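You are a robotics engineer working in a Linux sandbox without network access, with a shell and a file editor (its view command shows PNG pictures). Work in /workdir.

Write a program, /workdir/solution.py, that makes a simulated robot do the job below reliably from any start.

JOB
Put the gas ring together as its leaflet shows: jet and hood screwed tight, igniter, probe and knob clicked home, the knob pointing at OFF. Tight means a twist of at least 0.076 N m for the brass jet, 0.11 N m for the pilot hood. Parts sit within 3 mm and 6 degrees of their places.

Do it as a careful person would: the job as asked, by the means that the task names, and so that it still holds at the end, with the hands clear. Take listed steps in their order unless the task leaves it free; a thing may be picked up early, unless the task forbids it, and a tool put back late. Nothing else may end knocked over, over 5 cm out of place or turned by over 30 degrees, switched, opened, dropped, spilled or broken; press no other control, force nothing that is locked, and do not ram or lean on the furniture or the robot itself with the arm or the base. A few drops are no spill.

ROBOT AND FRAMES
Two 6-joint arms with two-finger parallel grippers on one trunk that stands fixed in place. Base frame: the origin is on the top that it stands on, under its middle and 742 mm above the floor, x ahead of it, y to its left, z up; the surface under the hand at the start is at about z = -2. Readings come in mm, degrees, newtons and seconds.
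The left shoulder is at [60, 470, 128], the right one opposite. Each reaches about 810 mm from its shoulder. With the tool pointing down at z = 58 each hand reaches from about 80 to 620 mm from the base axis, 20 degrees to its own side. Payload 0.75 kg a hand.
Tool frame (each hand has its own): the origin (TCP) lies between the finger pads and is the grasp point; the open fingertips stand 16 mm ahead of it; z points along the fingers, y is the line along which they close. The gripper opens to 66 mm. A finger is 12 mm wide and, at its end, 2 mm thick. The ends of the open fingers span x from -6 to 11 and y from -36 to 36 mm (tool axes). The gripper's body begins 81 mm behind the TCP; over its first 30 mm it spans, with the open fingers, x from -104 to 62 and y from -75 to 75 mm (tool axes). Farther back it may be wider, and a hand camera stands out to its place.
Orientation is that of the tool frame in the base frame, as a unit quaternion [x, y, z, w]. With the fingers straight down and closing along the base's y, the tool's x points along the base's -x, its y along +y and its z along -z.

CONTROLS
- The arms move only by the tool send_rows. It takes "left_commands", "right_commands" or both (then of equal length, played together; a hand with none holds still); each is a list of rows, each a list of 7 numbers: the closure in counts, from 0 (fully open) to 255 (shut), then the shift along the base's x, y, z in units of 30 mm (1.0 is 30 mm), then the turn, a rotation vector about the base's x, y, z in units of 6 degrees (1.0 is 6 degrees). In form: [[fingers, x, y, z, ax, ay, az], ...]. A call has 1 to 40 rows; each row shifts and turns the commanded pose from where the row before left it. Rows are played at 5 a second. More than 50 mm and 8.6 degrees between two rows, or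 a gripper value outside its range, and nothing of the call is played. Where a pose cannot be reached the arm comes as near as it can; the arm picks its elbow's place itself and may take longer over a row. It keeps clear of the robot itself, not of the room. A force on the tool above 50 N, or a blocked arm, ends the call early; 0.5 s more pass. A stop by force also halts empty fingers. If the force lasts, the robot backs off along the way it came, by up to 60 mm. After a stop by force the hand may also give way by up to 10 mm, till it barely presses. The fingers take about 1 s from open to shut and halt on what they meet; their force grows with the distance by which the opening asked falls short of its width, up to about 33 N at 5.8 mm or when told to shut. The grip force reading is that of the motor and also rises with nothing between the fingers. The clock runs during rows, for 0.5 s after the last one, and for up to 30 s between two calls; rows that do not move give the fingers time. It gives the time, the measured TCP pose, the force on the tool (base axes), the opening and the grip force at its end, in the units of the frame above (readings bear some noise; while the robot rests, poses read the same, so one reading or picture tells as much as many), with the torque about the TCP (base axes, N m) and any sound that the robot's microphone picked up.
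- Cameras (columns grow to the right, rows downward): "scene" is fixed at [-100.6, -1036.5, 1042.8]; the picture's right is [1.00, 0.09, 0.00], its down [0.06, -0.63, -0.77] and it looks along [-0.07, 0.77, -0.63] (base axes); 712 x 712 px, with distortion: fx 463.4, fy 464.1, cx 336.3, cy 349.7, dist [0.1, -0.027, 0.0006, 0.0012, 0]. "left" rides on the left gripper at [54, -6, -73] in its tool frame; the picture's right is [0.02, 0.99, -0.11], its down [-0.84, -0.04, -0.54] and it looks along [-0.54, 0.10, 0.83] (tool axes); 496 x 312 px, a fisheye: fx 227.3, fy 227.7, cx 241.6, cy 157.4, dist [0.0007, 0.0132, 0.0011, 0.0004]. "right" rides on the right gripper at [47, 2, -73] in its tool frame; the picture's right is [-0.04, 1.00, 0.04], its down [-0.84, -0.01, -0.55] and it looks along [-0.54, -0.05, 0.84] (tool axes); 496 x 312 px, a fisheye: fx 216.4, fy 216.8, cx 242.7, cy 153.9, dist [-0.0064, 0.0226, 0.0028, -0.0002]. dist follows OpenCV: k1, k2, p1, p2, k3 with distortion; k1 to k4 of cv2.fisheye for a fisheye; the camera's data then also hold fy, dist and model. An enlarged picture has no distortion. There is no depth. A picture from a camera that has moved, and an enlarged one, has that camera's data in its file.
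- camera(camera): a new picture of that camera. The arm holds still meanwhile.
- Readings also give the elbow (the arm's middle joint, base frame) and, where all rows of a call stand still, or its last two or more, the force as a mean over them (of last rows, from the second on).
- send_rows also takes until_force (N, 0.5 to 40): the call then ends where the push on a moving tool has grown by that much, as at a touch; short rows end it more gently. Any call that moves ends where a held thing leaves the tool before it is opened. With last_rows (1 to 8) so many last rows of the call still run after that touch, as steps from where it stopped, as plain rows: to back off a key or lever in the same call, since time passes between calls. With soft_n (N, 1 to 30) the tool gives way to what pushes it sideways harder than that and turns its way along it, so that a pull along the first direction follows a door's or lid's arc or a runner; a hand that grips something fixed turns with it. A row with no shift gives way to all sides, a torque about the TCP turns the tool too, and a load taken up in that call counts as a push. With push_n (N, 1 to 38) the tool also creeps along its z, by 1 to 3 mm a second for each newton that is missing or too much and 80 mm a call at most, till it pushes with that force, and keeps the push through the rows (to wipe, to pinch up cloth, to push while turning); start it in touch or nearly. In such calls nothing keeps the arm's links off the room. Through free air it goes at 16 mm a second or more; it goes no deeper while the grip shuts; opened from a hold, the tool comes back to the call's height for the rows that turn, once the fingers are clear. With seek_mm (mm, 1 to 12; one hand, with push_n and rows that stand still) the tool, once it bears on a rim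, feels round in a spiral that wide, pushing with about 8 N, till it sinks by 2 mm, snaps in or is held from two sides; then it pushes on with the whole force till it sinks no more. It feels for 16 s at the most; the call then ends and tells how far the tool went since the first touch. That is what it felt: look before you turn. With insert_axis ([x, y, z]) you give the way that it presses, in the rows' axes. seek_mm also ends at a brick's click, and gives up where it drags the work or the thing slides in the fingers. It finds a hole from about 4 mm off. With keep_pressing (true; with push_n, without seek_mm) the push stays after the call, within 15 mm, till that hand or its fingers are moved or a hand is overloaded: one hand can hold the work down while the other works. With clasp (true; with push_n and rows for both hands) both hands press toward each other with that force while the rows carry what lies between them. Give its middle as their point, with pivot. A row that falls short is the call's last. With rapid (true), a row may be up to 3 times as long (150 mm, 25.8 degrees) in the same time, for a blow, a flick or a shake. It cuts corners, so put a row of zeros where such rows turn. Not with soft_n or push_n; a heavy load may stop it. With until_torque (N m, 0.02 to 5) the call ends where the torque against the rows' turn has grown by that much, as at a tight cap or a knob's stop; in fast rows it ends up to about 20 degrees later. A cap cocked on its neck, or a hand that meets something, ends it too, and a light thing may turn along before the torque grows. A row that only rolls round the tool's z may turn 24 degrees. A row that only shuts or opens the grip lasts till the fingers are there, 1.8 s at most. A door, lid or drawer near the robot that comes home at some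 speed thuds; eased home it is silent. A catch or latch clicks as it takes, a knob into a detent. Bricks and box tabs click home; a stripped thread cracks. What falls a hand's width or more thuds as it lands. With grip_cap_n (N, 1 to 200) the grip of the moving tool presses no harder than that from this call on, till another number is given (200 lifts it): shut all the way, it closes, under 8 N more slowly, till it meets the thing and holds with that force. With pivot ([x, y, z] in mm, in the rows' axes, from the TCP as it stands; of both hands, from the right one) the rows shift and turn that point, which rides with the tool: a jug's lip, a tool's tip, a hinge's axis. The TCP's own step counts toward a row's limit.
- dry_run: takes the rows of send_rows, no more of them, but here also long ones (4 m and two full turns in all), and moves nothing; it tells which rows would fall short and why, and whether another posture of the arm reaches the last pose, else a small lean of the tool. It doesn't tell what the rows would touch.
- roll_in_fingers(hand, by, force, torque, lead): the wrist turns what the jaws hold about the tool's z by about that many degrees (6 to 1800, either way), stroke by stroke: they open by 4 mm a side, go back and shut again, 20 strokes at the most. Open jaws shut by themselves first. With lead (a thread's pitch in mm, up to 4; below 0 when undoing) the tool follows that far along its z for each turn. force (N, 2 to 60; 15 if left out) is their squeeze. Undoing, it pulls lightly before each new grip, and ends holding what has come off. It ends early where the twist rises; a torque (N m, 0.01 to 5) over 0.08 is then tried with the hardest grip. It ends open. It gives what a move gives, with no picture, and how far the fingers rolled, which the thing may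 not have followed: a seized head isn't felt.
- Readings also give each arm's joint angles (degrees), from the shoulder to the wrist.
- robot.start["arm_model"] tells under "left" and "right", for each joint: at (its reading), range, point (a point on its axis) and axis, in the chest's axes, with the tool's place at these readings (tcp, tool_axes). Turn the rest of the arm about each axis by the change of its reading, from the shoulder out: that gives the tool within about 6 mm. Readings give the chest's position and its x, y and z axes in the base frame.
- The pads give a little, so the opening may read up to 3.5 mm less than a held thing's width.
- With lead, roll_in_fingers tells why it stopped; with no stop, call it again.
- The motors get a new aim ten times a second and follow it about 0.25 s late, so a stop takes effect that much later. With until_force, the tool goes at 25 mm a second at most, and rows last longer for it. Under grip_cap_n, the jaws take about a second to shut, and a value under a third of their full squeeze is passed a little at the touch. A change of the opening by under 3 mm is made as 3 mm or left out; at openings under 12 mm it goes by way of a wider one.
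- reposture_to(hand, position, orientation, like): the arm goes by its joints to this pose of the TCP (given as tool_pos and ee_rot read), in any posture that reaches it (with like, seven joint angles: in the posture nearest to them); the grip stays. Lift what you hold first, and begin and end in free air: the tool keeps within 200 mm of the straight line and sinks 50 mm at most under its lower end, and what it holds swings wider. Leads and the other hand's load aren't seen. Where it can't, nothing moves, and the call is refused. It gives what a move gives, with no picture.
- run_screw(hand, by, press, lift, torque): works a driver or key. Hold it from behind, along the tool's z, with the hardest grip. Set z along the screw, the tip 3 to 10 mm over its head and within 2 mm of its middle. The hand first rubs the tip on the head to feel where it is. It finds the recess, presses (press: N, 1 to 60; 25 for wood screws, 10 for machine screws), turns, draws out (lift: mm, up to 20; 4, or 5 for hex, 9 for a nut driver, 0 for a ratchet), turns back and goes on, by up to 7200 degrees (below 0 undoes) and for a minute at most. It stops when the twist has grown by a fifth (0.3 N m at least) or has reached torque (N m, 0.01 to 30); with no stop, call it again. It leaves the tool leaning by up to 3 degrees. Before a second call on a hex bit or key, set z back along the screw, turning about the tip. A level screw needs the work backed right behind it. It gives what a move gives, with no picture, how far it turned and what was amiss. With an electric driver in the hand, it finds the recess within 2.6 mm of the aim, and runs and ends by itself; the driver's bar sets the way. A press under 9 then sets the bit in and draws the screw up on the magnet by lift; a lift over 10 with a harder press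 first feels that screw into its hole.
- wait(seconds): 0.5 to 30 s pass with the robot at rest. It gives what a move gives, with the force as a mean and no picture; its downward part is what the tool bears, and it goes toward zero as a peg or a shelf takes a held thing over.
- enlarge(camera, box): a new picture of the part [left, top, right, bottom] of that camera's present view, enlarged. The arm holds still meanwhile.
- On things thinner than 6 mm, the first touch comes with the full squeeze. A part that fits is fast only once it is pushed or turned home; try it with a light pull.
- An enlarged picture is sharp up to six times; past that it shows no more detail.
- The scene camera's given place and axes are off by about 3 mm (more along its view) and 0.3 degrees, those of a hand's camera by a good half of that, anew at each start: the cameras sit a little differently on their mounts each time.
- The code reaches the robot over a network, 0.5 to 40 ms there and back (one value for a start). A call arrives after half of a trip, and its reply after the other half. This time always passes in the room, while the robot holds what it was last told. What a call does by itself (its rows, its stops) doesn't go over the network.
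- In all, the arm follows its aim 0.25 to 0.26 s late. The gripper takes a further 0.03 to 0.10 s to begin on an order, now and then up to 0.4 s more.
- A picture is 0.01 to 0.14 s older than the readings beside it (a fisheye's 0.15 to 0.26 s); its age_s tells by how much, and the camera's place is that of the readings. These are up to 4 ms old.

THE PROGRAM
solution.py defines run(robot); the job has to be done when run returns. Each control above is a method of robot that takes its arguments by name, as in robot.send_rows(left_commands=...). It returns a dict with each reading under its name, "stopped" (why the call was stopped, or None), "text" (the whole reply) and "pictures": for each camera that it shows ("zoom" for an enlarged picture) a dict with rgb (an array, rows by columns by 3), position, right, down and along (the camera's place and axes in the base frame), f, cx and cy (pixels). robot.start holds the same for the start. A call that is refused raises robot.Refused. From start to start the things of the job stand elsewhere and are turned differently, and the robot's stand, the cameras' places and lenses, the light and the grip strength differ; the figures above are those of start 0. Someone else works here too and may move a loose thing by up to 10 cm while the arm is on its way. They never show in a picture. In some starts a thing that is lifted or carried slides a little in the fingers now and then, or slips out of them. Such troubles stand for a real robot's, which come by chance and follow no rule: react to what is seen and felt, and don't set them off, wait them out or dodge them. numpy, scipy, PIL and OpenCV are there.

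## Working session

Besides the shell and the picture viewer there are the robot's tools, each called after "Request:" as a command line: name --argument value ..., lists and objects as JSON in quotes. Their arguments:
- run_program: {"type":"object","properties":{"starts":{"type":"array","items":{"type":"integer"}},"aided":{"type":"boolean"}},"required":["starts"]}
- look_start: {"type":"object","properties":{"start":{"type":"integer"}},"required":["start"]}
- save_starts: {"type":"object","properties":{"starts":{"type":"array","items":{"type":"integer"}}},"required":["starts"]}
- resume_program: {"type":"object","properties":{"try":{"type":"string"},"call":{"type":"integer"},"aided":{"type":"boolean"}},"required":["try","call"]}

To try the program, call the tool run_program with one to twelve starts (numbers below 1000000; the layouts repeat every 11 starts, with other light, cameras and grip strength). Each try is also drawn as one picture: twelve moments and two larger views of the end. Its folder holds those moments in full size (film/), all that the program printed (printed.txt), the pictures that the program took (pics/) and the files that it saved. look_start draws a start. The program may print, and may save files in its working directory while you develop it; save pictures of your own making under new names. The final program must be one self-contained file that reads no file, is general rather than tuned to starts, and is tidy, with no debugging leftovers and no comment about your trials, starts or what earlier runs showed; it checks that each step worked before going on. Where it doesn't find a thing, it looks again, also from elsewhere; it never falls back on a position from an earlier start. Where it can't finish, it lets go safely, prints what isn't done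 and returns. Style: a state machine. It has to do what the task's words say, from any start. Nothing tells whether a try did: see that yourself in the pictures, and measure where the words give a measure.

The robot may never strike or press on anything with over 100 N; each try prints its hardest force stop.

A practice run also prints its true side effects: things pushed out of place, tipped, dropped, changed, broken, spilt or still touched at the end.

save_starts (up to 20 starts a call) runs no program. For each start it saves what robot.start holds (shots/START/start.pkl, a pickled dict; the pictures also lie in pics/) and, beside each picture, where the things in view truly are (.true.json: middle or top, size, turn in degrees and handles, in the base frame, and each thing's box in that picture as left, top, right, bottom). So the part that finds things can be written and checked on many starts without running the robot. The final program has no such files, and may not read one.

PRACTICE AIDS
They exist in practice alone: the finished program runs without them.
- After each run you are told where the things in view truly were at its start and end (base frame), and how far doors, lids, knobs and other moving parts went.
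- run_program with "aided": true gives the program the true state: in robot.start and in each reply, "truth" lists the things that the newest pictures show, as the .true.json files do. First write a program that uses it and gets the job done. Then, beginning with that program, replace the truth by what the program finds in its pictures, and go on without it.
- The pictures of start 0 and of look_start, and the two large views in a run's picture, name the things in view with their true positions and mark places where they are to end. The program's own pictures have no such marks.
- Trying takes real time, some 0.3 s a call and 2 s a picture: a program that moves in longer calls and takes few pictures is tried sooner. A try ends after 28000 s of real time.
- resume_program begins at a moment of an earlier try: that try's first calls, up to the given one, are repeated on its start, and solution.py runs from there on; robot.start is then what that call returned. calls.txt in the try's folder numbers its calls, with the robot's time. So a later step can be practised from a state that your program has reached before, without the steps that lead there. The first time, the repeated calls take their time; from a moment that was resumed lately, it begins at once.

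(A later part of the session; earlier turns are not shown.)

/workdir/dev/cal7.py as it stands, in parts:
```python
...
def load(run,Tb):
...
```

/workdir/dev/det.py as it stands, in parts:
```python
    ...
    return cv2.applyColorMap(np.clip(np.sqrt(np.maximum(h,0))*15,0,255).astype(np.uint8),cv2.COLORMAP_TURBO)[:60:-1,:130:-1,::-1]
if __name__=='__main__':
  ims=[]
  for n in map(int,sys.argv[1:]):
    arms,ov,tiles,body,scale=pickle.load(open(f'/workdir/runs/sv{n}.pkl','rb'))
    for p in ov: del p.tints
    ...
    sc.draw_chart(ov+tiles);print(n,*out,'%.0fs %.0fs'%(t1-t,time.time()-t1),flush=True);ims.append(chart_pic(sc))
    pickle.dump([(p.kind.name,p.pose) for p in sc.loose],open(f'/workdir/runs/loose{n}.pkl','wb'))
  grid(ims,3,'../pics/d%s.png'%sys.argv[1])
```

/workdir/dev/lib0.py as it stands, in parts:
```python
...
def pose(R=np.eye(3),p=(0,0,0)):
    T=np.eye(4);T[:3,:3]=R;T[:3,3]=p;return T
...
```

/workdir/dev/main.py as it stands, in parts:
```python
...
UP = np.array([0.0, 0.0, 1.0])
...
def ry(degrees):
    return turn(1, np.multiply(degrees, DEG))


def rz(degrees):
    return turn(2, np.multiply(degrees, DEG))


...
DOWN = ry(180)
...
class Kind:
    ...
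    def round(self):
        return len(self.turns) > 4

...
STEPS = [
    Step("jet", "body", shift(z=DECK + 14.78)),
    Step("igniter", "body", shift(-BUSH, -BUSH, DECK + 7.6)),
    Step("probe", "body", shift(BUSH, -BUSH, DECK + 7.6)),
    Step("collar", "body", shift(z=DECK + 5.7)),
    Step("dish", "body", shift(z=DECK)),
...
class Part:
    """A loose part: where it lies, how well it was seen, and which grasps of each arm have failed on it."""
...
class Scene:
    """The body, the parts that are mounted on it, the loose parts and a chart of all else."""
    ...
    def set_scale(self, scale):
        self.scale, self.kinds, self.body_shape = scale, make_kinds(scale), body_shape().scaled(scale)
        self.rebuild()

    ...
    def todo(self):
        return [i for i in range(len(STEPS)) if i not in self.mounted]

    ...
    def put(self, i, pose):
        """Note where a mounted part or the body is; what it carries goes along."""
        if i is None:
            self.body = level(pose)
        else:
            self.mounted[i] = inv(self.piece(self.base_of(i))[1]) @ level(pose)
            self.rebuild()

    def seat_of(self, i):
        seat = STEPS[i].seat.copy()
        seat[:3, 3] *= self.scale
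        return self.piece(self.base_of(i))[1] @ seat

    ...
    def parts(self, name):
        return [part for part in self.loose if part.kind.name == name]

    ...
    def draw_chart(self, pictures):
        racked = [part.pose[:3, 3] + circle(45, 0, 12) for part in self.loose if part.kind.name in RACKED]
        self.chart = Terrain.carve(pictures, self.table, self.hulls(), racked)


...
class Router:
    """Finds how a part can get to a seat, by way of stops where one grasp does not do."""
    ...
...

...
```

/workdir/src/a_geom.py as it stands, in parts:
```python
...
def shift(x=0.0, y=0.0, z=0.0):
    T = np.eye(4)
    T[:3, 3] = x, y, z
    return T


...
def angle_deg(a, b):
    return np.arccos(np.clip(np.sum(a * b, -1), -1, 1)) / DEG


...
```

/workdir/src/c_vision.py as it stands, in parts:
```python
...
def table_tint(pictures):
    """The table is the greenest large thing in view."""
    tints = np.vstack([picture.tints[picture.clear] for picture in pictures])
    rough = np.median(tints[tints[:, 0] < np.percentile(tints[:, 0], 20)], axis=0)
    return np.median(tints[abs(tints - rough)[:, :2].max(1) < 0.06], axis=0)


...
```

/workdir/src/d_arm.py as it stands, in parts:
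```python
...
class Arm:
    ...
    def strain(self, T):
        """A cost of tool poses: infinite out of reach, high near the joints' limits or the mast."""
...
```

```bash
        shared = np.maximum(reaches.max(0) - 530, 0) / 3
        near = norm(spots - self.part.middle, axis=1) / 20 + abs(reaches.min(0) - 380) / 10
        found = []
        for burden in (shared, shared, near):
            k = np.where(room > 10, np.minimum(room, 40) - burden, -np.inf).argmax()
            found += [spots[k]] * bool(room[k] > 10)
            room[norm(spots - spots[k], axis=1) < 60] = 0
        return found

    def stops(self, step):
        """Where the part can be left for a new grasp: (pose, seat, cost)."""
        scene, kind = self.scene, self.kind
        seats = [i for i in scene.todo if STEPS[i].name == kind.name and (i == step or kind.name == "support")]
        stops = [(scene.seat_of(i), i, RELAY) for i in seats]
        rests = [(WORLD, RELAY + 1)] * (kind.name != "support")
        if self.part.pose[2, 2] < 0.7:
            rests += [(rest, RELAY + 3) for rest in kind.rests if abs(rest[2, 2]) < 0.5]
        for spot, (rest, cost) in itertools.product(self.free_spots(), rests):
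            headings = rz(range(0, 360, 90)) if kind.name == "knob" and rest is WORLD else kind.attitudes(rest, 45)
            stops += [(shift(*spot) @ heading, None, cost) for heading in headings]
        return stops

    def hardest_seat(self):
        """Of like seats, the one to fill first, so that the others can serve as stops."""
        take = self.holds(self.part.pose)[0]
        seats = {i: self.scene.seat_of(i) for i in self.scene.todo if STEPS[i].name == self.kind.name}
        return max(seats, key=lambda i: ((take + self.holds(seats[i])[0]).min(), norm(seats[i][:3, 3] - self.part.middle)))

    def next_move(self, step, held=None, set_down=False):
        """The first move of the cheapest route.  held is the move whose grasp is already taken, if any."""
        kind, seat = self.kind, self.scene.seat_of(step)
        take, turns = self.holds(self.part.pose)
        take = take + self.part.penalties
        if held:
            take[:] = np.inf
            take[held.side, held.style] = 0
        finish = np.where(square(kind, kind.grasps), self.holds(seat)[0], np.inf)
        options = [] if set_down else [(take + finish, seat, step, True)]
        if set_down or (take + finish).min() > RELAY + 2:
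            stops = self.stops(step)
            leave = np.array([self.holds(pose)[0] for pose, _, _ in stops])
            fees = np.array([fee for _, _, fee in stops])
            ends = finish
            for _ in range(3):
                onward = leave + (fees + np.minimum((leave + ends).min((1, 2)), 99 if set_down else np.inf))[:, None, None]
                ends = np.minimum(finish, onward.min(0))
            options += [(take + costs, pose, index, False) for costs, (pose, index, _) in zip(onward, stops)
                        if index is None or not set_down]
        best = min(options, key=lambda option: option[0].min(), default=None)
        if best is None or np.isinf(best[0].min()):
            return None
        side, style = np.unravel_index(best[0].argmin(), take.shape)
        intent = held.intent if held else kind.turns[turns[side, style]] @ kind.grasps[style]
        return Move(best[0].min(), side, style, intent, *best[1:])
E
cat > src/h_job.py <<'E'
# ----------------------------------------------------------------- the job

# Where a hand stands for the survey: distance from its shoulder, heading toward the middle, outward tilt.
SURVEY = [(200, -12, 8), (200, 32, 8), (200, 75, 8), (350, 72, 8), (510, 62, 12), (510, 42, 12),
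          (350, 45, 8), (450, 22, 8), (340, 12, 8), (430, -10, 8)]
SURE = 0.57  # a part with a lower score gets a closer look
PROBES = [(0, 0), (0, 0), (1.4, 0), (-1.4, 0), (0, 1.4), (0, -1.4)]  # where to aim in the tries at a seat
MAX_MOVES = 12  # for one step
MAX_SURVEYS = 3  # for one step
MAX_TROUBLES = 30


class Job:
    """The state machine.  Each state is a method that returns the next state.

    survey > calibrate > take_stock > plan > approach > take > carry > seat > fasten > release > check > plan ... > finish
    A part that is not where it should be leads to search, any other Trouble to recover.
    """

    def __init__(self, robot):
        self.robot = robot
        self.arms = [Arm(robot, "left"), Arm(robot, "right")]
        self.arm = self.arms[0]  # the one at work
        self.parked = set()
        self.scene = Scene()
        self.pictures = []  # of the table, since it last changed
        self.step = self.part = self.move = None
        self.grasp = None  # the tool's pose on the part while that is held
        self.fastened = False
        self.counts = Counter()  # of what has been tried in this step

    def run(self):
        state, troubles = self.survey, 0
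        while state:
            try:
                self.trace(state)  #DBG
                state = state()
            except (Trouble, self.robot.Refused) as trouble:
                print(f"{state.__name__}: {trouble}")
                troubles += 1
                state = self.recover if troubles < MAX_TROUBLES else self.finish

    def count(self, what):
        self.counts[what] += 1
        return self.counts[what]

    # ---- moving

    def park(self, arm):
        if arm not in self.parked:
            home = shift(290, np.copysign(490, arm.shoulder[1]), 230) @ DOWN
            arm.follow(find_path(arm, home, self.scene.terrain(), np.zeros((0, 3))))
            self.parked.add(arm)

    def travel(self, arm, goal):
        self.park(self.arms[arm is self.arms[0]])
        self.parked.discard(arm)
        self.arm = arm
        if self.grasp is None:
            arm.follow(find_path(arm, goal, self.scene.terrain(), np.zeros((0, 3))))
        else:
            arm.follow(find_path(arm, goal, self.scene.terrain(self.part), apply(inv(self.grasp), self.part.kind.skin)))
        if norm((arm.tool - goal)[:3, 3]) > 8:
            arm.glide(goal, 25)
        if norm((arm.tool - goal)[:3, 3]) > 20:
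            raise Trouble(f"the {arm.side} hand did not get to its place")

    def back_out(self):
        """Draw the open fingers back from a part."""
        arm = self.arm
        arm.creep(arm.tool @ shift(z=-STAND_OFF), -arm.tool[:3, 2], PAD, (10, 12))

    # ---- looking

    @property
    def held_pose(self):
        return self.arm.tool @ inv(self.grasp)

    def look_round(self, point):
        """Near pictures of a place from several sides."""
        terrain = self.scene.terrain()
        for distances in ((170, 220), (280, 340)):
            tools, arm = max(((viewpoints(arm, point, distances, terrain), arm) for arm in self.arms), key=lambda item: len(item[0]))
            if len(tools) > 8:
                break
        pictures = []
        arm.set_jaws(66)
        for T in varied(arm, tools, 3):
            self.travel(arm, T)
            pictures += [*arm.panorama(), arm.picture(point, 75)]
        return pictures

    def see_seat(self, i):
        """Measure the body, and then the piece that carries a seat, from where the hand is."""
        scene = self.scene
        screens = [] if self.grasp is None else [(self.part.kind.shape, self.held_pose)]
        picture = self.arm.picture(scene.seat_of(i)[:3, 3], 85)
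        for reach, turns in ((8, [0]), (45, range(-16, 17, 2))):
            start = picture.search(scene.assembly, scene.body @ rz(turns), reach, screens)[0][1]
            prior = scene.body if len(turns) == 1 else shift(z=scene.table - start[2, 3]) @ start
            fit = picture.fit(scene.assembly, prior, spread(prior, (reach, reach, 0.3), (0.05, 0.05, reach / 20)), start, screens, 9)
            print("   body", round(fit.score, 2), err(scene.body, fit.pose))  #DBG
            if fit.score > 0.42:
                break
        else:
            raise Trouble("the body is not where it was")
        scene.put(None, fit.pose)
        base = scene.base_of(i)
        shape, pose = scene.piece(base)
        screens += [scene.piece(k) for k in scene.mounted if k != base]
        fit = picture.fit(shape, pose, spread(pose, (1.2, 1.2, 0.1), (0.05, 0.05, 0.2 if base is None else 3)), None, screens, 9)
        print("   base", round(fit.score, 2), err(pose, fit.pose))  #DBG
        if fit.score > 0.4:
            scene.put(base, fit.pose)

    def see_held(self):
        """Measure how the part sits in the fingers; it may have slid or swung."""
        arm, kind = self.arm, self.part.kind
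        picture = arm.picture(apply(self.held_pose, [kind.shape.middle])[0], kind.shape.radius + 14)
        pads = picture.tool @ shift(*PAD)
        guesses = pads @ ry([0, -7, 7, -14, 14, -22, 22]) @ shift(*-PAD) @ inv(self.grasp)
        degrees = (4, 4, 2) if kind.name == "dish" else (0.6, 2.5, 2 if kind.name == "knob" or kind.round else 0.6)
        fit = picture.match(kind, guesses, 8, (2, 0.7, 1), degrees, pads)
        print("   held", round(fit.score, 2), round(arm.width, 1), err(inv(fit.pose) @ pads, self.grasp @ shift(*PAD)))  #DBG
        if fit.score > 0.35:
            self.grasp = inv(fit.pose) @ picture.tool
        return fit.score > 0.35

    def holding(self):
        """Whether the part is in the fingers, by their opening and, for a thin one, by sight."""
        width = self.part.kind.widths[self.move.style]
        if width < 6:
            return self.arm.width < width + 3 and self.see_held()
        return -4.5 < self.arm.width - width < 2

    def see_part(self, reach):
        """Measure the part where it lies; tells whether it was seen."""
        part, kind = self.part, self.part.kind
        picture = self.arm.picture(part.middle, kind.shape.radius + reach)
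        flat = part.seat is None and part.bottom < self.scene.table + 4 and kind.name not in RACKED
        middle = shift(*part.middle)
        turns = [0, -5, 5, -10, 10] if len(kind.attitudes(part.pose)) > 1 else [0]
        fit = picture.match(kind, middle @ rz(turns) @ inv(middle) @ part.pose, reach, (reach, reach, 1.2 if flat else 2),
                            (0.4, 0.4, 6) if flat else (2.5, 2.5, 6), screens=self.scene.screens(part))
        colour = picture.share(kind.colour, apply(fit.pose, kind.core))
        print("   part", round(fit.score, 2), round(colour, 2), err(part.pose, fit.pose))  #DBG
        if fit.score > 0.4 and colour > 0.2:
            part.pose = fit.pose
        return part.pose is fit.pose

    # ---- states: finding things

    def survey(self):
        """Take pictures of the whole table with both hands."""
        aside = (0, -9, 5)[(self.count("surveys") - 1) % 3]
        for arm in self.arms[::-1]:
            arm.set_jaws(66)
            pictures = []
            for radius, heading, tilt in SURVEY:
                way = shift(*arm.shoulder[:2]) @ rz(-np.sign(arm.shoulder[1]) * (heading + aside))
                self.travel(arm, way @ shift(radius - 4 * abs(aside), 0, 265) @ ry(-tilt) @ DOWN)
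                pictures += arm.panorama()
            arm.table_tint = table_tint(pictures)
            self.pictures += pictures
        return self.calibrate if self.scene.body is None else self.take_stock

    def calibrate(self):
        """Look at the body from many postures to learn each arm's errors and the gas ring's size."""
        shape = body_shape()
        found = find_body(shape, self.pictures[::4])
        if found.score < 0.55:
            raise Trouble("the gas ring's body is not in sight")
        body, sightings = shift(z=-found.pose[2, 3]) @ level(found.pose), []
        middle = apply(body, [shape.middle])[0]
        for arm in self.arms:
            tools = viewpoints(arm, middle, (200, 260), self.scene.terrain())
            if len(tools) < 40:
                tools = viewpoints(arm, middle, (220, 280, 340, 400), self.scene.terrain())
            for T in varied(arm, tools, 8):
                self.travel(arm, T)
                picture = arm.picture(middle, 160)
                sightings.append((picture, locate(picture, shape, body, 70)))
        body, scale, error = calibrate(self.arms, sightings, body)
        print("   calibrated", np.array([scale, error]), np.array([fit.score for _, fit in sightings]))  #DBG
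        self.pictures += [picture for picture, _ in sightings]
        for _ in range(2):
            sightings = [(picture, resight(picture, shape, body, scale)) for picture, _ in sightings]
            body, scale, error = calibrate(self.arms, sightings, body)
        print("   calibrated", np.array([scale, error]), np.array([fit.score for _, fit in sightings]), log(body))  #DBG
        if error > 1.5:
            raise Trouble("the pictures of the body do not agree")
        for picture in self.pictures:
            picture.update()
        self.scene.body = body
        self.scene.set_scale(scale)
        return self.take_stock

    def take_stock(self):
        """Find the parts in the survey's pictures and chart the rest of the table."""
        scene = self.scene
        scene.review(self.pictures)
        scene.take_stock(self.pictures)
        scene.draw_chart(self.pictures)
        doubtful = [part for part in scene.loose if part.score < SURE]
        for part in doubtful:
            if part.score < SURE and part in scene.loose:
                self.pictures += self.look_round(part.middle)
                scene.review(self.pictures)
        if doubtful:
            scene.take_stock(self.pictures)
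            scene.draw_chart(self.pictures)
        lacking = any(scene.lacking(name) for name in scene.kinds)
        return self.survey if lacking and self.counts["surveys"] < 2 else self.plan

    def search(self):
        """Look for a part round the place where it was last, and failing that on the whole table."""
        scene, part = self.scene, self.part
        scene.loose.remove(part)
        self.part = None
        self.pictures = self.look_round(part.middle)
        scene.review(self.pictures)
        scene.take_stock(self.pictures)
        return self.survey if any(scene.lacking(name) for name in scene.kinds) else self.plan

    # ---- states: one step of the leaflet

    def plan(self):
        """Choose the next part, its seat, the arm and the grasp."""
        scene = self.scene
        self.pictures = []
        if not scene.todo:
            return self.finish
        name = STEPS[scene.todo[0]].name
        if not scene.parts(name):
            return self.survey if self.counts["surveys"] < MAX_SURVEYS else self.finish
        options = []
        for part in [self.part] if self.part in scene.parts(name) else scene.parts(name):
            router = Router(scene, self.arms, part)
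            step = self.step if self.step in scene.todo else router.hardest_seat()
            move = router.next_move(step)
            options += [(move, part, step)] * (move is not None)
        if not options or self.count("moves") > MAX_MOVES:
            print(f"plan: no way is left to get the {name} to its seat")
            return self.finish
        self.move, self.part, self.step = min(options, key=lambda option: option[0].cost)
        print("PLAN", name, self.step, "cost", round(self.move.cost, 1), "LR"[self.move.side], "to", self.move.seat, self.move.final, "lean", round(angle_deg((self.part.pose @ self.move.intent)[:3, 2], -UP)), self.part.pose[:3, 3], self.move.target[:3, 3])  #DBG
        return self.approach

    def approach(self):
        """Bring the open hand before the part and look at it from there."""
        arm, part = self.arms[self.move.side], self.part
        planned = part.pose
        arm.set_jaws(part.kind.opening)
        self.travel(arm, part.pose @ self.move.intent @ shift(z=-STAND_OFF))
        if not self.see_part(20):
            return self.search
        change = log(inv(planned) @ part.pose)
        if norm(change[:3]) > 10 or norm(change[3:]) > 10 * DEG:
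            return self.plan
        arm.glide(part.pose @ self.move.intent @ shift(z=8 - STAND_OFF))
        return self.take if self.see_part(8) else self.search

    def take(self):
        """Go in, grip, and lift the part unless it already sits where it is to be fastened."""
        arm, part, move = self.arm, self.part, self.move
        kind, goal = part.kind, part.pose @ move.intent
        left = arm.creep(goal, goal[:3, 2], PAD, (3, 12))
        print("   at part", round(left, 1), err(goal, arm.tool), arm.force)  #DBG
        if left < 3:
            arm.jaws(0)
            self.grasp = move.intent @ exp(log(inv(goal) @ arm.tool) * (1, 0, 1, 0, 1, 0))
        if self.grasp is None or not self.holding():
            print(f"take: the fingers missed the {kind.name}")
            self.grasp = None
            part.penalties[move.side, move.style] += 1.5
            arm.jaws(kind.opening)
            self.back_out()
            return self.plan
        self.see_held()
        if part.seat == move.seat and move.final and kind.proud and self.count("refastenings") % 3:
            return self.fasten
        part.seat, part.penalties[:], self.fastened = None, 0, False
        arm.creep(shift(z=kind.depth + 6) @ arm.tool, UP, PAD, (6, 8))
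        return self.carry

    def carry(self):
        """Bring the part over the place where it is to go."""
        arm, kind, move = self.arm, self.part.kind, self.move
        targets = move.target @ kind.turns
        costs = hold_costs(arm, targets @ move.intent, kind.opening, kind.hover, self.scene.terrain(self.part))
        costs = np.minimum(costs, 50) + arm.strain(targets @ self.grasp) + 0.1 * abs(arm.joints(targets @ self.grasp)[:, 5] - arm.q[5])
        self.move = move._replace(target=targets[costs.argmin()])
        self.travel(arm, shift(z=kind.hover) @ self.move.target @ self.grasp)
        if not self.holding():
            raise Trouble(f"the {kind.name} has left the fingers")
        return self.set_down if move.seat is None else self.seat

    def set_down(self):
        """Stand the part on the table for a new grasp."""
        arm = self.arm
        self.see_held()
        goal, foot = self.move.target @ self.grasp, inv(self.grasp)[:3, 3]
        arm.glide(shift(z=18) @ goal)
        arm.creep(shift(z=3) @ goal, -UP, foot, (2, 6))
        arm.creep(shift(z=-3) @ goal, -UP, foot, (1.5, 1.5), 0.2)
        arm.unload()
        print("   set", err(self.move.target, self.held_pose), arm.force)  #DBG
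        return self.release

    def seat(self):
        """Look, let the part down into its seat, and look again; try anew where it has not gone in."""
        arm, kind, scene, i = self.arm, self.part.kind, self.scene, self.move.seat
        arm.sounds.clear()
        for probe in PROBES:
            self.see_held()
            self.see_seat(i)
            goal = shift(*probe) @ kind.nearest(scene.seat_of(i), self.move.target) @ self.grasp
            foot = inv(self.grasp)[:3, 3]
            if np.isinf(arm.strain(goal)) and np.isinf(arm.strain(shift(z=kind.hover) @ goal)):
                break
            far = norm((goal - arm.tool)[:2, 3]) > 14
            arm.glide(shift(z=kind.hover - 3 * (not far)) @ goal)
            if far:
                continue
            arm.creep(shift(z=kind.depth) @ goal, -UP, foot, (2, 6))
            print("   entry", err(goal @ inv(self.grasp), self.held_pose), arm.force)  #DBG
            arm.creep(shift(z=-3 if kind.proud else -0.3) @ goal, -UP, foot, (2.5, 4), 0.2)
            print("   down", err(goal @ inv(self.grasp), self.held_pose), arm.force, arm.sounds)  #DBG
            if not self.holding():
                break
            self.see_held()
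            misfit = scene.misfit(i, self.held_pose)
            print("   SEAT", kind.name, np.array(misfit))  #DBG
            if misfit.high < (kind.proud + kind.depth) / 2 + 0.5 and misfit.aside < 3.5:
                return self.fasten if self.move.final and square(kind, self.grasp) else self.release
            arm.creep(shift(z=kind.hover - misfit.high) @ arm.tool, UP, PAD, (6, 10))
        raise Trouble(f"the {kind.name} did not go into its seat")

    def fasten(self):
        """Screw or push the part home."""
        name = self.part.kind.name
        if name in TWISTS:
            self.fastened = self.screw(TWISTS[name])
        elif name in CLICKS:
            self.fastened = self.fastened or self.click()
        else:
            self.fastened = True
        if name == "knob" and self.fastened:
            self.point_knob()
        return self.release

    def screw(self, twist):
        """Roll the part until two calls in a row end at well over the twist asked for."""
        arm, stops = self.arm, 0
        arm.press(min(5 - arm.force[2], 0))
        for _ in range(7):
            reply = self.robot.roll_in_fingers(hand=arm.side, by=720, force=22, torque=1.6 * twist, lead=1.2)
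            arm.note(reply)
            arm.aim = arm.q
            print("   rolled", np.array(self.scene.misfit(self.step, self.held_pose)), round(arm.q[5] / DEG), arm.force, arm.torque)  #DBG
            stops = stops + 1 if "torque asked" in (reply["stopped"] or "") else 0
            if stops == 2 or self.scene.misfit(self.step, self.held_pose).high < -4:
                break
        return stops > 0

    def click(self):
        """Push the part until it is heard to snap in."""
        arm = self.arm
        for _ in range(16):
            if arm.heard_click() or arm.force[2] > 38 or self.scene.misfit(self.step, self.held_pose).high < -4:
                break
            arm.press(3)
            print("   press", np.array(self.scene.misfit(self.step, self.held_pose)), arm.force, arm.sounds)  #DBG
        return arm.heard_click()

    def point_knob(self):
        """Turn the knob until its mark points at OFF."""
        arm = self.arm
        arm.unload()
        for _ in range(4):
            self.see_held()
            error = self.scene.misfit(self.step, self.held_pose).turn_deg
            print("   knob", round(error, 1), arm.torque)  #DBG
            if abs(error) < 1.5 or abs(arm.q[5] + error * DEG) > UPPER_LIMITS[5]:
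                break
            arm.play(between(arm.aim, arm.aim + np.eye(6)[5] * error * DEG, int(abs(error) / 8) + 1))

    def release(self):
        """Take the push off, open the fingers and draw them back."""
        arm, part = self.arm, self.part
        arm.set_jaws(0 if self.holding() else arm.width)
        arm.unload()
        part.pose, part.seat = self.held_pose, self.move.seat
        self.grasp = None
        arm.jaws(min(part.kind.opening, part.kind.widths[self.move.style] + 14))
        self.back_out()
        return self.check if self.fastened else self.plan

    def check(self):
        """See that the part sits in its place; only then is the step done."""
        scene, part = self.scene, self.part
        self.see_seat(self.step)
        part.pose = part.kind.nearest(scene.seat_of(self.step), part.pose)
        if not self.see_part(8):
            return self.search
        misfit = scene.misfit(self.step, part.pose)
        print("   CHECK", part.kind.name, np.array(misfit), [round(log(T)[5] / DEG, 1) for i, T in scene.mounted.items() if i in (3, 5)])  #DBG
        if misfit.aside < 2.5 and misfit.high < 2.3 and misfit.tilt_deg < 5 and abs(misfit.turn_deg) < 4.5:
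            scene.loose.remove(part)
            scene.put(self.step, scene.seat_of(self.step) @ rz(misfit.turn_deg))
            self.counts.clear()
        return self.plan

    # ---- states: trouble and the end

    def recover(self):
        """Get clear, find the body again, and go on from what the hand holds."""
        arm, scene = self.arm, self.scene
        if scene.body is None:
            return self.survey if self.counts["surveys"] < MAX_SURVEYS else self.finish
        lost = self.grasp is not None and not self.holding()
        if lost:
            self.part.pose, self.part.seat, self.grasp = shift(*arm.tool[:2, 3], scene.table), None, None
        arm.glide(arm.tool_at(raised(arm, arm.tool, max(arm.tool[2, 3], scene.table + 170), REACH)))
        if lost:
            return self.search
        self.find_body_again()
        if self.grasp is None:
            if self.part in scene.loose:
                self.part.penalties[self.move.side, self.move.style] += 1.5
            return self.plan
        router = Router(scene, self.arms, self.part)
        move = router.next_move(self.step, self.move) if self.count("recoveries") % 2 else None
        move = move or router.next_move(self.step, self.move, set_down=True)
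        self.move = move or self.move
        return self.carry if move else self.finish

    def find_body_again(self):
        arm, scene = self.arm, self.scene
        for T in varied(arm, viewpoints(arm, scene.centre, (300, 360), Terrain(Terrain.uncharted() + 40, FIXTURES)), 3):
            self.travel(arm, T)
            picture = arm.picture(scene.centre, 230)
            fit = max(locate(picture, scene.assembly, scene.body, 30), find_body(scene.assembly, [picture]), key=lambda f: f.score)
            prior = shift(z=scene.table - fit.pose[2, 3]) @ level(fit.pose)
            fit = picture.fit(scene.assembly, prior, spread(prior, (10, 10, 0.3), (0.05, 0.05, 3)), fit.pose)
            print("   body again", round(fit.score, 2), err(scene.body, fit.pose))  #DBG
            if fit.score > 0.5:
                scene.put(None, fit.pose)
                return

    def finish(self):
        """Put down what is still held, take the hands away and say what is left to do."""
        with suppress(Trouble, self.robot.Refused):
            if self.grasp is not None:
                self.arm.creep(shift(z=self.scene.table - self.held_pose[2, 3]) @ self.arm.tool, -UP, PAD, (3, 8))
        with suppress(Trouble, self.robot.Refused):
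            if self.grasp is not None:
                self.release()
        for arm in self.arms:
            with suppress(Trouble, self.robot.Refused):
                self.park(arm)
        left = ", ".join(STEPS[i].name for i in self.scene.todo)
        print(f"Not done: {left}." if left else "The gas ring is assembled.")


def run(robot):
    Job(robot).run()
E
cat > /tmp/e1.py <<'E'
import sys; sys.path.insert(0,'/workdir/tools')
from ed import *
sub('src/a_geom.py','from collections import namedtuple','from collections import Counter, namedtuple\nfrom contextlib import suppress')
sub('src/d_arm.py','''        self.sounds = []
''','''        self.sounds = set()
''','''        self.sounds += [word for word in ("click", "snap", "thud", "crack") if word in reply["text"]]
''','''        self.sounds |= {word for word in ("click", "snap") if word in reply["text"]}

    def heard_click(self):
        return bool(self.sounds)
''')
between('src/e_plan.py','def calibrate(','    sigma = ','''def resight(picture, shape, body, scale):
    """Fit the nominal body where it looks as the true one should by the present calibration."""
    picture.update()
    expected = picture.view @ body
    expected[:3, 3] /= scale
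    return locate(picture, shape, picture.camera @ expected, 8)


def calibrate(arms, sightings, body):
    """Find the arms' joint offsets and camera mounts from sightings (picture, fit) of the nominal body.

    Gives the body's pose and scale, and the root mean square of the weighted residuals.
    """
    least = max(0.5, 0.85 * np.median([fit.score for _, fit in sightings] or [0]))
    sightings = [(picture, picture.view @ fit.pose, fit.information) for picture, fit in sightings if fit.score > least]
    if any(sum(picture.arm is arm for picture, _, _ in sightings) < 3 for arm in arms):
        raise Trouble("too few pictures show the body")
    noise = np.diag(np.r_[[0.25] * 3, [0.06 * DEG] * 3] ** 2)
    weights = [inv(np.linalg.cholesky(inv(information) + noise)) for _, _, information in sightings]
''')
between('dev/hooks.py','def hook_fits','NAMES=','''def err(A,B): return log(inv(A)@B)/np.r_[1,1,1,DEG,DEG,DEG]
main.err=err
def hook_fits():
    old=Picture.fit;oldm=Picture.match;last=[]
    def show(self,shape,r,screens,who):
        im=draw(self,shape,r.pose,screens);N[0]+=1
        cv2.putText(im,'%d %s %.2f'%(N[0],who,r.score),(4,22),0,.8,(255,255,0),2)
        cv2.imwrite('fit%03d.jpg'%N[0],im[...,::-1]);print('#%d'%N[0],end='')
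    def fit(self,shape,prior,cov,start=None,screens=(),*a,**k):
        r=old(self,shape,prior,cov,start,screens,*a,**k);who=sys._getframe(1).f_code.co_name
        if who=='match': last.append((shape,r,screens))
        elif who.startswith('see') or who=='find_body_again': show(self,shape,r,screens,who)
        return r
    def match(self,*a,**k):
        last.clear();r=oldm(self,*a,**k);show(self,*[l for l in last if l[1].score==r.score][0],sys._getframe(1).f_code.co_name)
        return r
    Picture.fit=fit;Picture.match=match
Picture.__getstate__=lambda s:{k:v for k,v in s.__dict__.items() if k not in('edge_maps','tints','clear')}
''')
between('dev/hooks.py','def save_state','def states_of','''def save_state(job,state,n):
    d=dict(job.__dict__)
    if state.__name__ not in('take_stock','calibrate'): d['pictures']=[]
    with open('state%d.pkl'%n,'wb') as f:
        pickle.dump(job.scene.scale,f);P(f).dump((d,state.__name__))
    if d['pictures']: os.link('state%d.pkl'%n,'stock%d.pkl'%n);os.remove('state%d.pkl'%n)
def load_state(robot,run,n,base='state'):
    job=Job.__new__(Job);f=open(f'/workdir/runs/{run}/{base}{n}.pkl','rb');scale=pickle.load(f);kinds=kinds_of(scale)
    class U(pickle.Unpickler):
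        def persistent_load(s,i): return robot if i=='robot' else kinds[i]
    d,name=U(f).load();job.__dict__.update(d)
    if robot is not None: robot.n=n
    return job,name
kinds_of=cache(make_kinds)
T0=time.time()
def trace(job,state):
    r=job.robot;print('>',state.__name__,r.n,r.last['time'],round(time.time()-T0));save_state(job,state,r.n)
    if UNTIL[0](job,state): raise SystemError('until')
UNTIL=[lambda job,state:False]
Job.trace=trace
''')
sub('dev/hooks.py',"def persistent_id(s,o):\n","def persistent_id(s,o):\n        if type(o) in(float,int,str,tuple): return None\n",
"''.join(l[:200] for l in open('log.txt').readlines()[-3:])","''.join(l[:200] for l in open('log.txt').readlines()[-2:])")
E
python3 /tmp/e1.py; python3 tools/build.py; cat > dev/full.py <<'E'
import sys; sys.path.insert(0,'/workdir/dev')
from hooks import *
@quiet
def run(robot):
    hook_fits();UNTIL[0]=lambda job,state:job.robot.last['time']>LIMIT
    Job(Spy(robot)).run()
E
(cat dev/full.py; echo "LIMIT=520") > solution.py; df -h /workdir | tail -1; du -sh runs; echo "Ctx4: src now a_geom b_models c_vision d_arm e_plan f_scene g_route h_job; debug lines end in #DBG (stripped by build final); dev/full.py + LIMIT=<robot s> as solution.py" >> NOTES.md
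```

```text
1858 lines
/dev/vda        252G  3.6G   78G   5% /
2.0G	runs
```

```bash
cd /workdir/dev && cat > dry.py <<'E'
from hooks import *
def dry(sc,arms):
    out=[]
    while sc.todo:
        name=STEPS[sc.todo[0]].name;part=step=None;t=time.time()
        if not sc.parts(name): out.append('NO '+name);sc.put(sc.todo[0],sc.seat_of(sc.todo[0]));continue
        for k in range(6):
            O=[]
            for p in [part] if part else sc.parts(name):
                r=Router(sc,arms,p);s=step if step is not None else r.hardest_seat();m=r.next_move(s)
                if m: O.append((m,p,s))
            if not O: out.append('FAIL '+name);part=p;step=s;break
            m,part,step=min(O,key=lambda o:o[0].cost)
            out.append('%s%s%.0f/%d%s'%(name[:2]+':' if k==0 else '>','LR'[m.side],m.cost,angle_deg((part.pose@m.intent)[:3,2],-UP)+.5,'' if m.final else 't' if m.seat is None else 's'))
            part.pose=m.target;part.seat=m.seat
            if m.final: break
        sc.loose.remove(part);sc.put(step,sc.seat_of(step))
    return out
if __name__=='__main__':
  for n in map(int,sys.argv[1:]):
    arms,ov,tiles,body,scale=pickle.load(open(f'/workdir/runs/sv{n}.pkl','rb'))
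    for p in ov: del p.tints
    for a in arms: a.table_tint=table_tint([p for p in ov if p.arm is a])
    sc=Scene();sc.body=body;sc.set_scale(scale);sc.loose=[Part(sc.kinds[k],T) for k,T in pickle.load(open(f'/workdir/runs/loose{n}.pkl','rb'))]
    sc.draw_chart(ov+tiles[1::3]);t=time.time()
    if n==0: print([arms[0].strain(shift(*arms[0].shoulder[:2])@rz(-h)@shift(r,0,265)@ry(-t)@DOWN).round(1).item() for r,h,t in SURVEY])
    print(n,*dry(sc,arms),round(time.time()-t),flush=True)
E
export OMP_NUM_THREADS=1; (timeout 500 python3 dry.py 0 1 13 3 16 > /tmp/a.txt 2>&1 & timeout 500 python3 dry.py 6 18 9 10 4 8 > /tmp/b.txt 2>&1; wait); cat /tmp/a.txt /tmp/b.txt | cut -c1-400
```

```text
[0.0, 0.0, 0.0, 0.0, 0.0, 0.0, 0.0, 0.0, 0.0, 0.0]
0 je:L0/0 ig:R6/0t >L0/0 pr:R6/0t >L0/0 co:L3/9 NO dish cr:L2/1 he:L2/0 he:L0/1 he:L0/2 he:L3/10 ho:L0/1 su:R8/19s >L0/0 su:R7/19s >L0/0 su:R8/20s >L0/0 su:R2/21 kn:L3/10 4
1 je:L0/0 ig:L4/20 pr:R7/10t >L0/0 co:L2/10 di:L0/0 cr:L0/2 he:L3/1 he:L0/1 he:L0/1 he:L0/1 ho:L0/0 su:L1/1 su:L2/11 su:L3/21 su:L5/31 kn:L0/0 4
13 je:R1/1 ig:R0/0 pr:R3/10 co:L3/9 di:L0/0 cr:L1/9 he:L0/2 he:L2/2 he:L0/2 he:L1/3 ho:L2/0 su:R5/31 su:R5/31 su:R0/1 su:R0/2 kn:L0/0 3
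3 je:L0/0 ig:R3/20 pr:R7/0t >L0/0 co:L2/1 di:L0/1 cr:L0/2 he:L2/1 he:L0/1 he:L1/1 he:L1/1 ho:L0/1 su:L4/31 su:L4/31 su:R2/17 FAIL support kn:L0/0 4
16 je:L0/0 ig:R9/20t >L0/0 pr:R4/20 co:L3/10 di:L0/1 cr:L0/1 he:L1/9 he:L0/1 he:L1/2 he:L3/21 ho:L0/0 su:R7/9s >L0/0 su:R6/9s >L0/0 su:R7/9s >L0/0 su:R1/10 kn:R6/20 4
6 je:L0/0 ig:R3/20 pr:R2/10 co:L3/10 di:L0/0 cr:L0/1 he:L2/2 he:L1/2 he:L3/20 he:L6/30 ho:R7/0t >L0/0 su:R5/1s >L0/0 su:R5/2s >L0/0 su:R2/8 su:R0/1 kn:L0/0 4
18 je:R6/0t >L0/0 ig:R6/0t >L0/0 pr:R5/20 co:L2/1 di:L0/1 cr:L0/1 he:L1/8 he:L1/2 he:L1/2 he:R6/1t >L0/0 NO hood su:R6/39 su:R10/19s >L0/0 su:R10/19s >L0/0 FAIL support kn:R1/10 5
9 je:L0/0 ig:R7/10t >L0/0 pr:R9/10t >L0/0 co:L3/7 di:L0/0 cr:L0/1 he:L2/2 he:L0/2 he:L2/1 he:L3/18 ho:L0/1 su:L5/31 su:R7/9s >L0/0 su:R8/9s >L0/0 su:R1/10 kn:L1/10 4
10 je:L0/0 ig:R7/1t >L1/10 pr:R6/21 co:L2/1 di:L0/0 cr:L0/2 he:L1/9 he:L0/1 he:L0/2 he:L1/12 ho:R7/1t >L0/0 su:L5/31 su:L5/31 su:R7/10s >L0/0 su:R2/11 kn:R4/20 4
4 je:L1/2 ig:R6/0t >L0/0 pr:R6/1t >L0/0 co:L3/10 di:L0/0 cr:L0/2 he:L2/1 he:L0/2 he:L1/2 he:L4/19 ho:L0/0 su:L3/21 su:L3/21 su:R3/19 su:R1/9 kn:R8/20t >L0/0 4
8 je:L2/1 ig:R2/20 pr:R2/10 co:L3/1 di:L0/0 cr:L0/2 he:L2/1 he:L0/2 he:L1/9 he:R0/1 ho:R7/9s >L0/0 su:R5/0s >L0/0 su:R5/1s >L0/0 su:R1/1 su:R0/1 kn:L0/0 4
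```

Request:
run_program --starts '[1,13,18]'

```text
start 1: the program ran to its end; ended at 527 s after 357 calls; force stops 0; side effects: the hand isn't clear of ring probe; picture: runs/024_start1/film.png
truly, at the start (base frame, mm): gas ring body middle [115.0, 240.0, 20.0], turned 8.0 degrees; air collar middle [411.0, 597.0, 11.0], turned 152.0 degrees; burner dish middle [226.0, 563.0, 3.0], turned 110.0 degrees; burner cross middle [517.0, 574.0, 14.0], turned -82.0 degrees; burner head middle [442.0, 387.0, 1.0], turned 19.0 degrees; burner head middle [338.0, 244.0, 1.0], turned 8.0 degrees; burner head middle [256.0, -25.0, 1.0], turned -100.0 degrees; burner head middle [361.0, 310.0, 1.0], turned 82.0 degrees; pan support middle [333.0, 1.0, 45.0], turned -90.0 degrees; pan support middle [382.0, 1.0, 45.0], turned -90.0 degrees; pan support middle [431.0, 2.0, 45.0], turned -90.0 degrees; pan support middle [480.0, 2.0, 45.0], turned -90.0 degrees; brass jet middle [112.0, 16.0, -1.0], turned -18.0 degrees; pilot hood middle [389.0, 406.0, -1.0], turned -10.0 degrees; spark igniter middle [368.0, -85.0, 30.0], turned -90.0 degrees; flame probe middle [446.0, -85.0, 30.0], turned -90.0 degrees
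truly, at the end (base frame, mm): gas ring body middle [113.0, 234.0, 20.0], turned 6.0 degrees; air collar middle [411.0, 597.0, 11.0], turned 152.0 degrees; burner dish middle [226.0, 563.0, 3.0], turned 110.0 degrees; burner cross middle [517.0, 574.0, 14.0], turned -82.0 degrees; burner head middle [442.0, 387.0, 1.0], turned 19.0 degrees; burner head middle [338.0, 244.0, 1.0], turned 8.0 degrees; burner head middle [256.0, -25.0, 1.0], turned -100.0 degrees; burner head middle [361.0, 310.0, 1.0], turned 82.0 degrees; pan support middle [332.0, 3.0, 45.0], turned -91.0 degrees; pan support middle [381.0, 2.0, 45.0], turned -91.0 degrees; pan support middle [430.0, 2.0, 45.0], turned -91.0 degrees; pan support middle [479.0, 1.0, 45.0], turned -91.0 degrees; brass jet middle [79.0, 222.0, 49.0], turned 24.0 degrees; pilot hood middle [389.0, 406.0, -1.0], turned -10.0 degrees; spark igniter middle [59.0, 197.0, 61.0], turned -111.0 degrees; flame probe middle [87.0, 54.0, 20.0], turned -43.0 degrees
                            ^^^^^^^^^^^^^^^^^^^^^^^^^^
SystemError: until

start 13: the program ran to its end; ended at 248 s after 205 calls; force stops 0; side effects: none; picture: runs/024_start13/film.png
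truly, at the start (base frame, mm): gas ring body middle [246.0, 96.0, 18.0], turned 87.0 degrees; air collar middle [240.0, 343.0, 9.0], turned 47.0 degrees; burner dish middle [302.0, 493.0, 2.0], turned 61.0 degrees; burner cross middle [506.0, 434.0, 12.0], turned 135.0 degrees; burner head middle [407.0, 153.0, -1.0], turned -64.0 degrees; burner head middle [432.0, 267.0, -1.0], turned 100.0 degrees; burner head middle [490.0, 278.0, -1.0], turned -155.0 degrees; burner head middle [494.0, 178.0, -1.0], turned -50.0 degrees; pan support middle [331.0, -142.0, 42.0], turned -90.0 degrees; pan support middle [378.0, -142.0, 42.0], turned -90.0 degrees; pan support middle [425.0, -141.0, 42.0], turned -90.0 degrees; pan support middle [472.0, -141.0, 42.0], turned -90.0 degrees; brass jet middle [204.0, -133.0, -2.0], turned 15.0 degrees; pilot hood middle [86.0, 33.0, -3.0], turned -137.0 degrees; spark igniter middle [364.0, -224.0, 27.0], turned -90.0 degrees; flame probe middle [443.0, -198.0, 25.0], turned 78.0 degrees
truly, at the end (base frame, mm): gas ring body middle [246.0, 96.0, 18.0], turned 87.0 degrees; air collar middle [240.0, 343.0, 9.0], turned 47.0 degrees; burner dish middle [302.0, 493.0, 2.0], turned 61.0 degrees; burner cross middle [506.0, 434.0, 12.0], turned 135.0 degrees; burner head middle [407.0, 153.0, -1.0], turned -64.0 degrees; burner head middle [432.0, 267.0, -1.0], turned 100.0 degrees; burner head middle [490.0, 278.0, -1.0], turned -155.0 degrees; burner head middle [494.0, 178.0, -1.0], turned -50.0 degrees; pan support middle [331.0, -142.0, 42.0], turned -90.0 degrees; pan support middle [378.0, -142.0, 42.0], turned -90.0 degrees; pan support middle [425.0, -141.0, 42.0], turned -90.0 degrees; pan support middle [472.0,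 -141.0, 42.0], turned -90.0 degrees; brass jet middle [204.0, -133.0, -2.0], turned 15.0 degrees; pilot hood middle [86.0, 33.0, -3.0], turned -137.0 degrees; spark igniter middle [364.0, -224.0, 27.0], turned -90.0 degrees; flame probe middle [443.0, -198.0, 25.0], turned 78.0 degrees
                     ~~~~~~~~^~~~~~~~~~~~~~
TypeError: can't multiply sequence by non-int of type 'numpy.bool'

start 18: the program ran to its end; ended at 235 s after 205 calls; force stops 0; side effects: none; picture: runs/024_start18/film.png
truly, at the start (base frame, mm): gas ring body middle [232.0, 142.0, 24.0], turned -96.0 degrees; air collar middle [414.0, 455.0, 15.0], turned 95.0 degrees; burner dish middle [248.0, 400.0, 7.0], turned -80.0 degrees; burner cross middle [479.0, 385.0, 18.0], turned -97.0 degrees; burner head middle [437.0, 203.0, 5.0], turned -101.0 degrees; burner head middle [479.0, 168.0, 5.0], turned -51.0 degrees; burner head middle [457.0, 58.0, 5.0], turned -75.0 degrees; burner head middle [132.0, -285.0, 5.0], turned -55.0 degrees; pan support middle [295.0, -139.0, 48.0], turned -92.0 degrees; pan support middle [343.0, -141.0, 48.0], turned -92.0 degrees; pan support middle [391.0, -143.0, 48.0], turned -92.0 degrees; pan support middle [439.0, -145.0, 48.0], turned -92.0 degrees; brass jet middle [201.0, -187.0, 3.0], turned 173.0 degrees; pilot hood middle [491.0, -225.0, 3.0], turned 93.0 degrees; spark igniter middle [325.0, -225.0, 33.0], turned -92.0 degrees; flame probe middle [423.0, -215.0, 31.0], turned -34.0 degrees
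truly, at the end (base frame, mm): gas ring body middle [232.0, 142.0, 24.0], turned -96.0 degrees; air collar middle [414.0, 455.0, 15.0], turned 95.0 degrees; burner dish middle [248.0, 400.0, 7.0], turned -80.0 degrees; burner cross middle [479.0, 385.0, 18.0], turned -97.0 degrees; burner head middle [437.0, 203.0, 5.0], turned -101.0 degrees; burner head middle [479.0, 168.0, 5.0], turned -51.0 degrees; burner head middle [457.0, 58.0, 5.0], turned -75.0 degrees; burner head middle [132.0, -285.0, 5.0], turned -55.0 degrees; pan support middle [295.0, -139.0, 48.0], turned -92.0 degrees; pan support middle [343.0, -141.0, 48.0], turned -92.0 degrees; pan support middle [391.0, -143.0, 48.0], turned -92.0 degrees; pan support middle [439.0, -145.0, 48.0], turned -92.0 degrees; brass jet middle [201.0, -187.0, 3.0], turned 173.0 degrees; spark igniter middle [325.0, -225.0, 33.0], turned -92.0 degrees; flame probe middle [423.0, -215.0, 31.0], turned -34.0 degrees; gas knob middle [445.0, -20.0, 7.0], turned -92.0 degrees
                     ~~~~~~~~^~~~~~~~~~~~~~
TypeError: can't multiply sequence by non-int of type 'numpy.bool'
```

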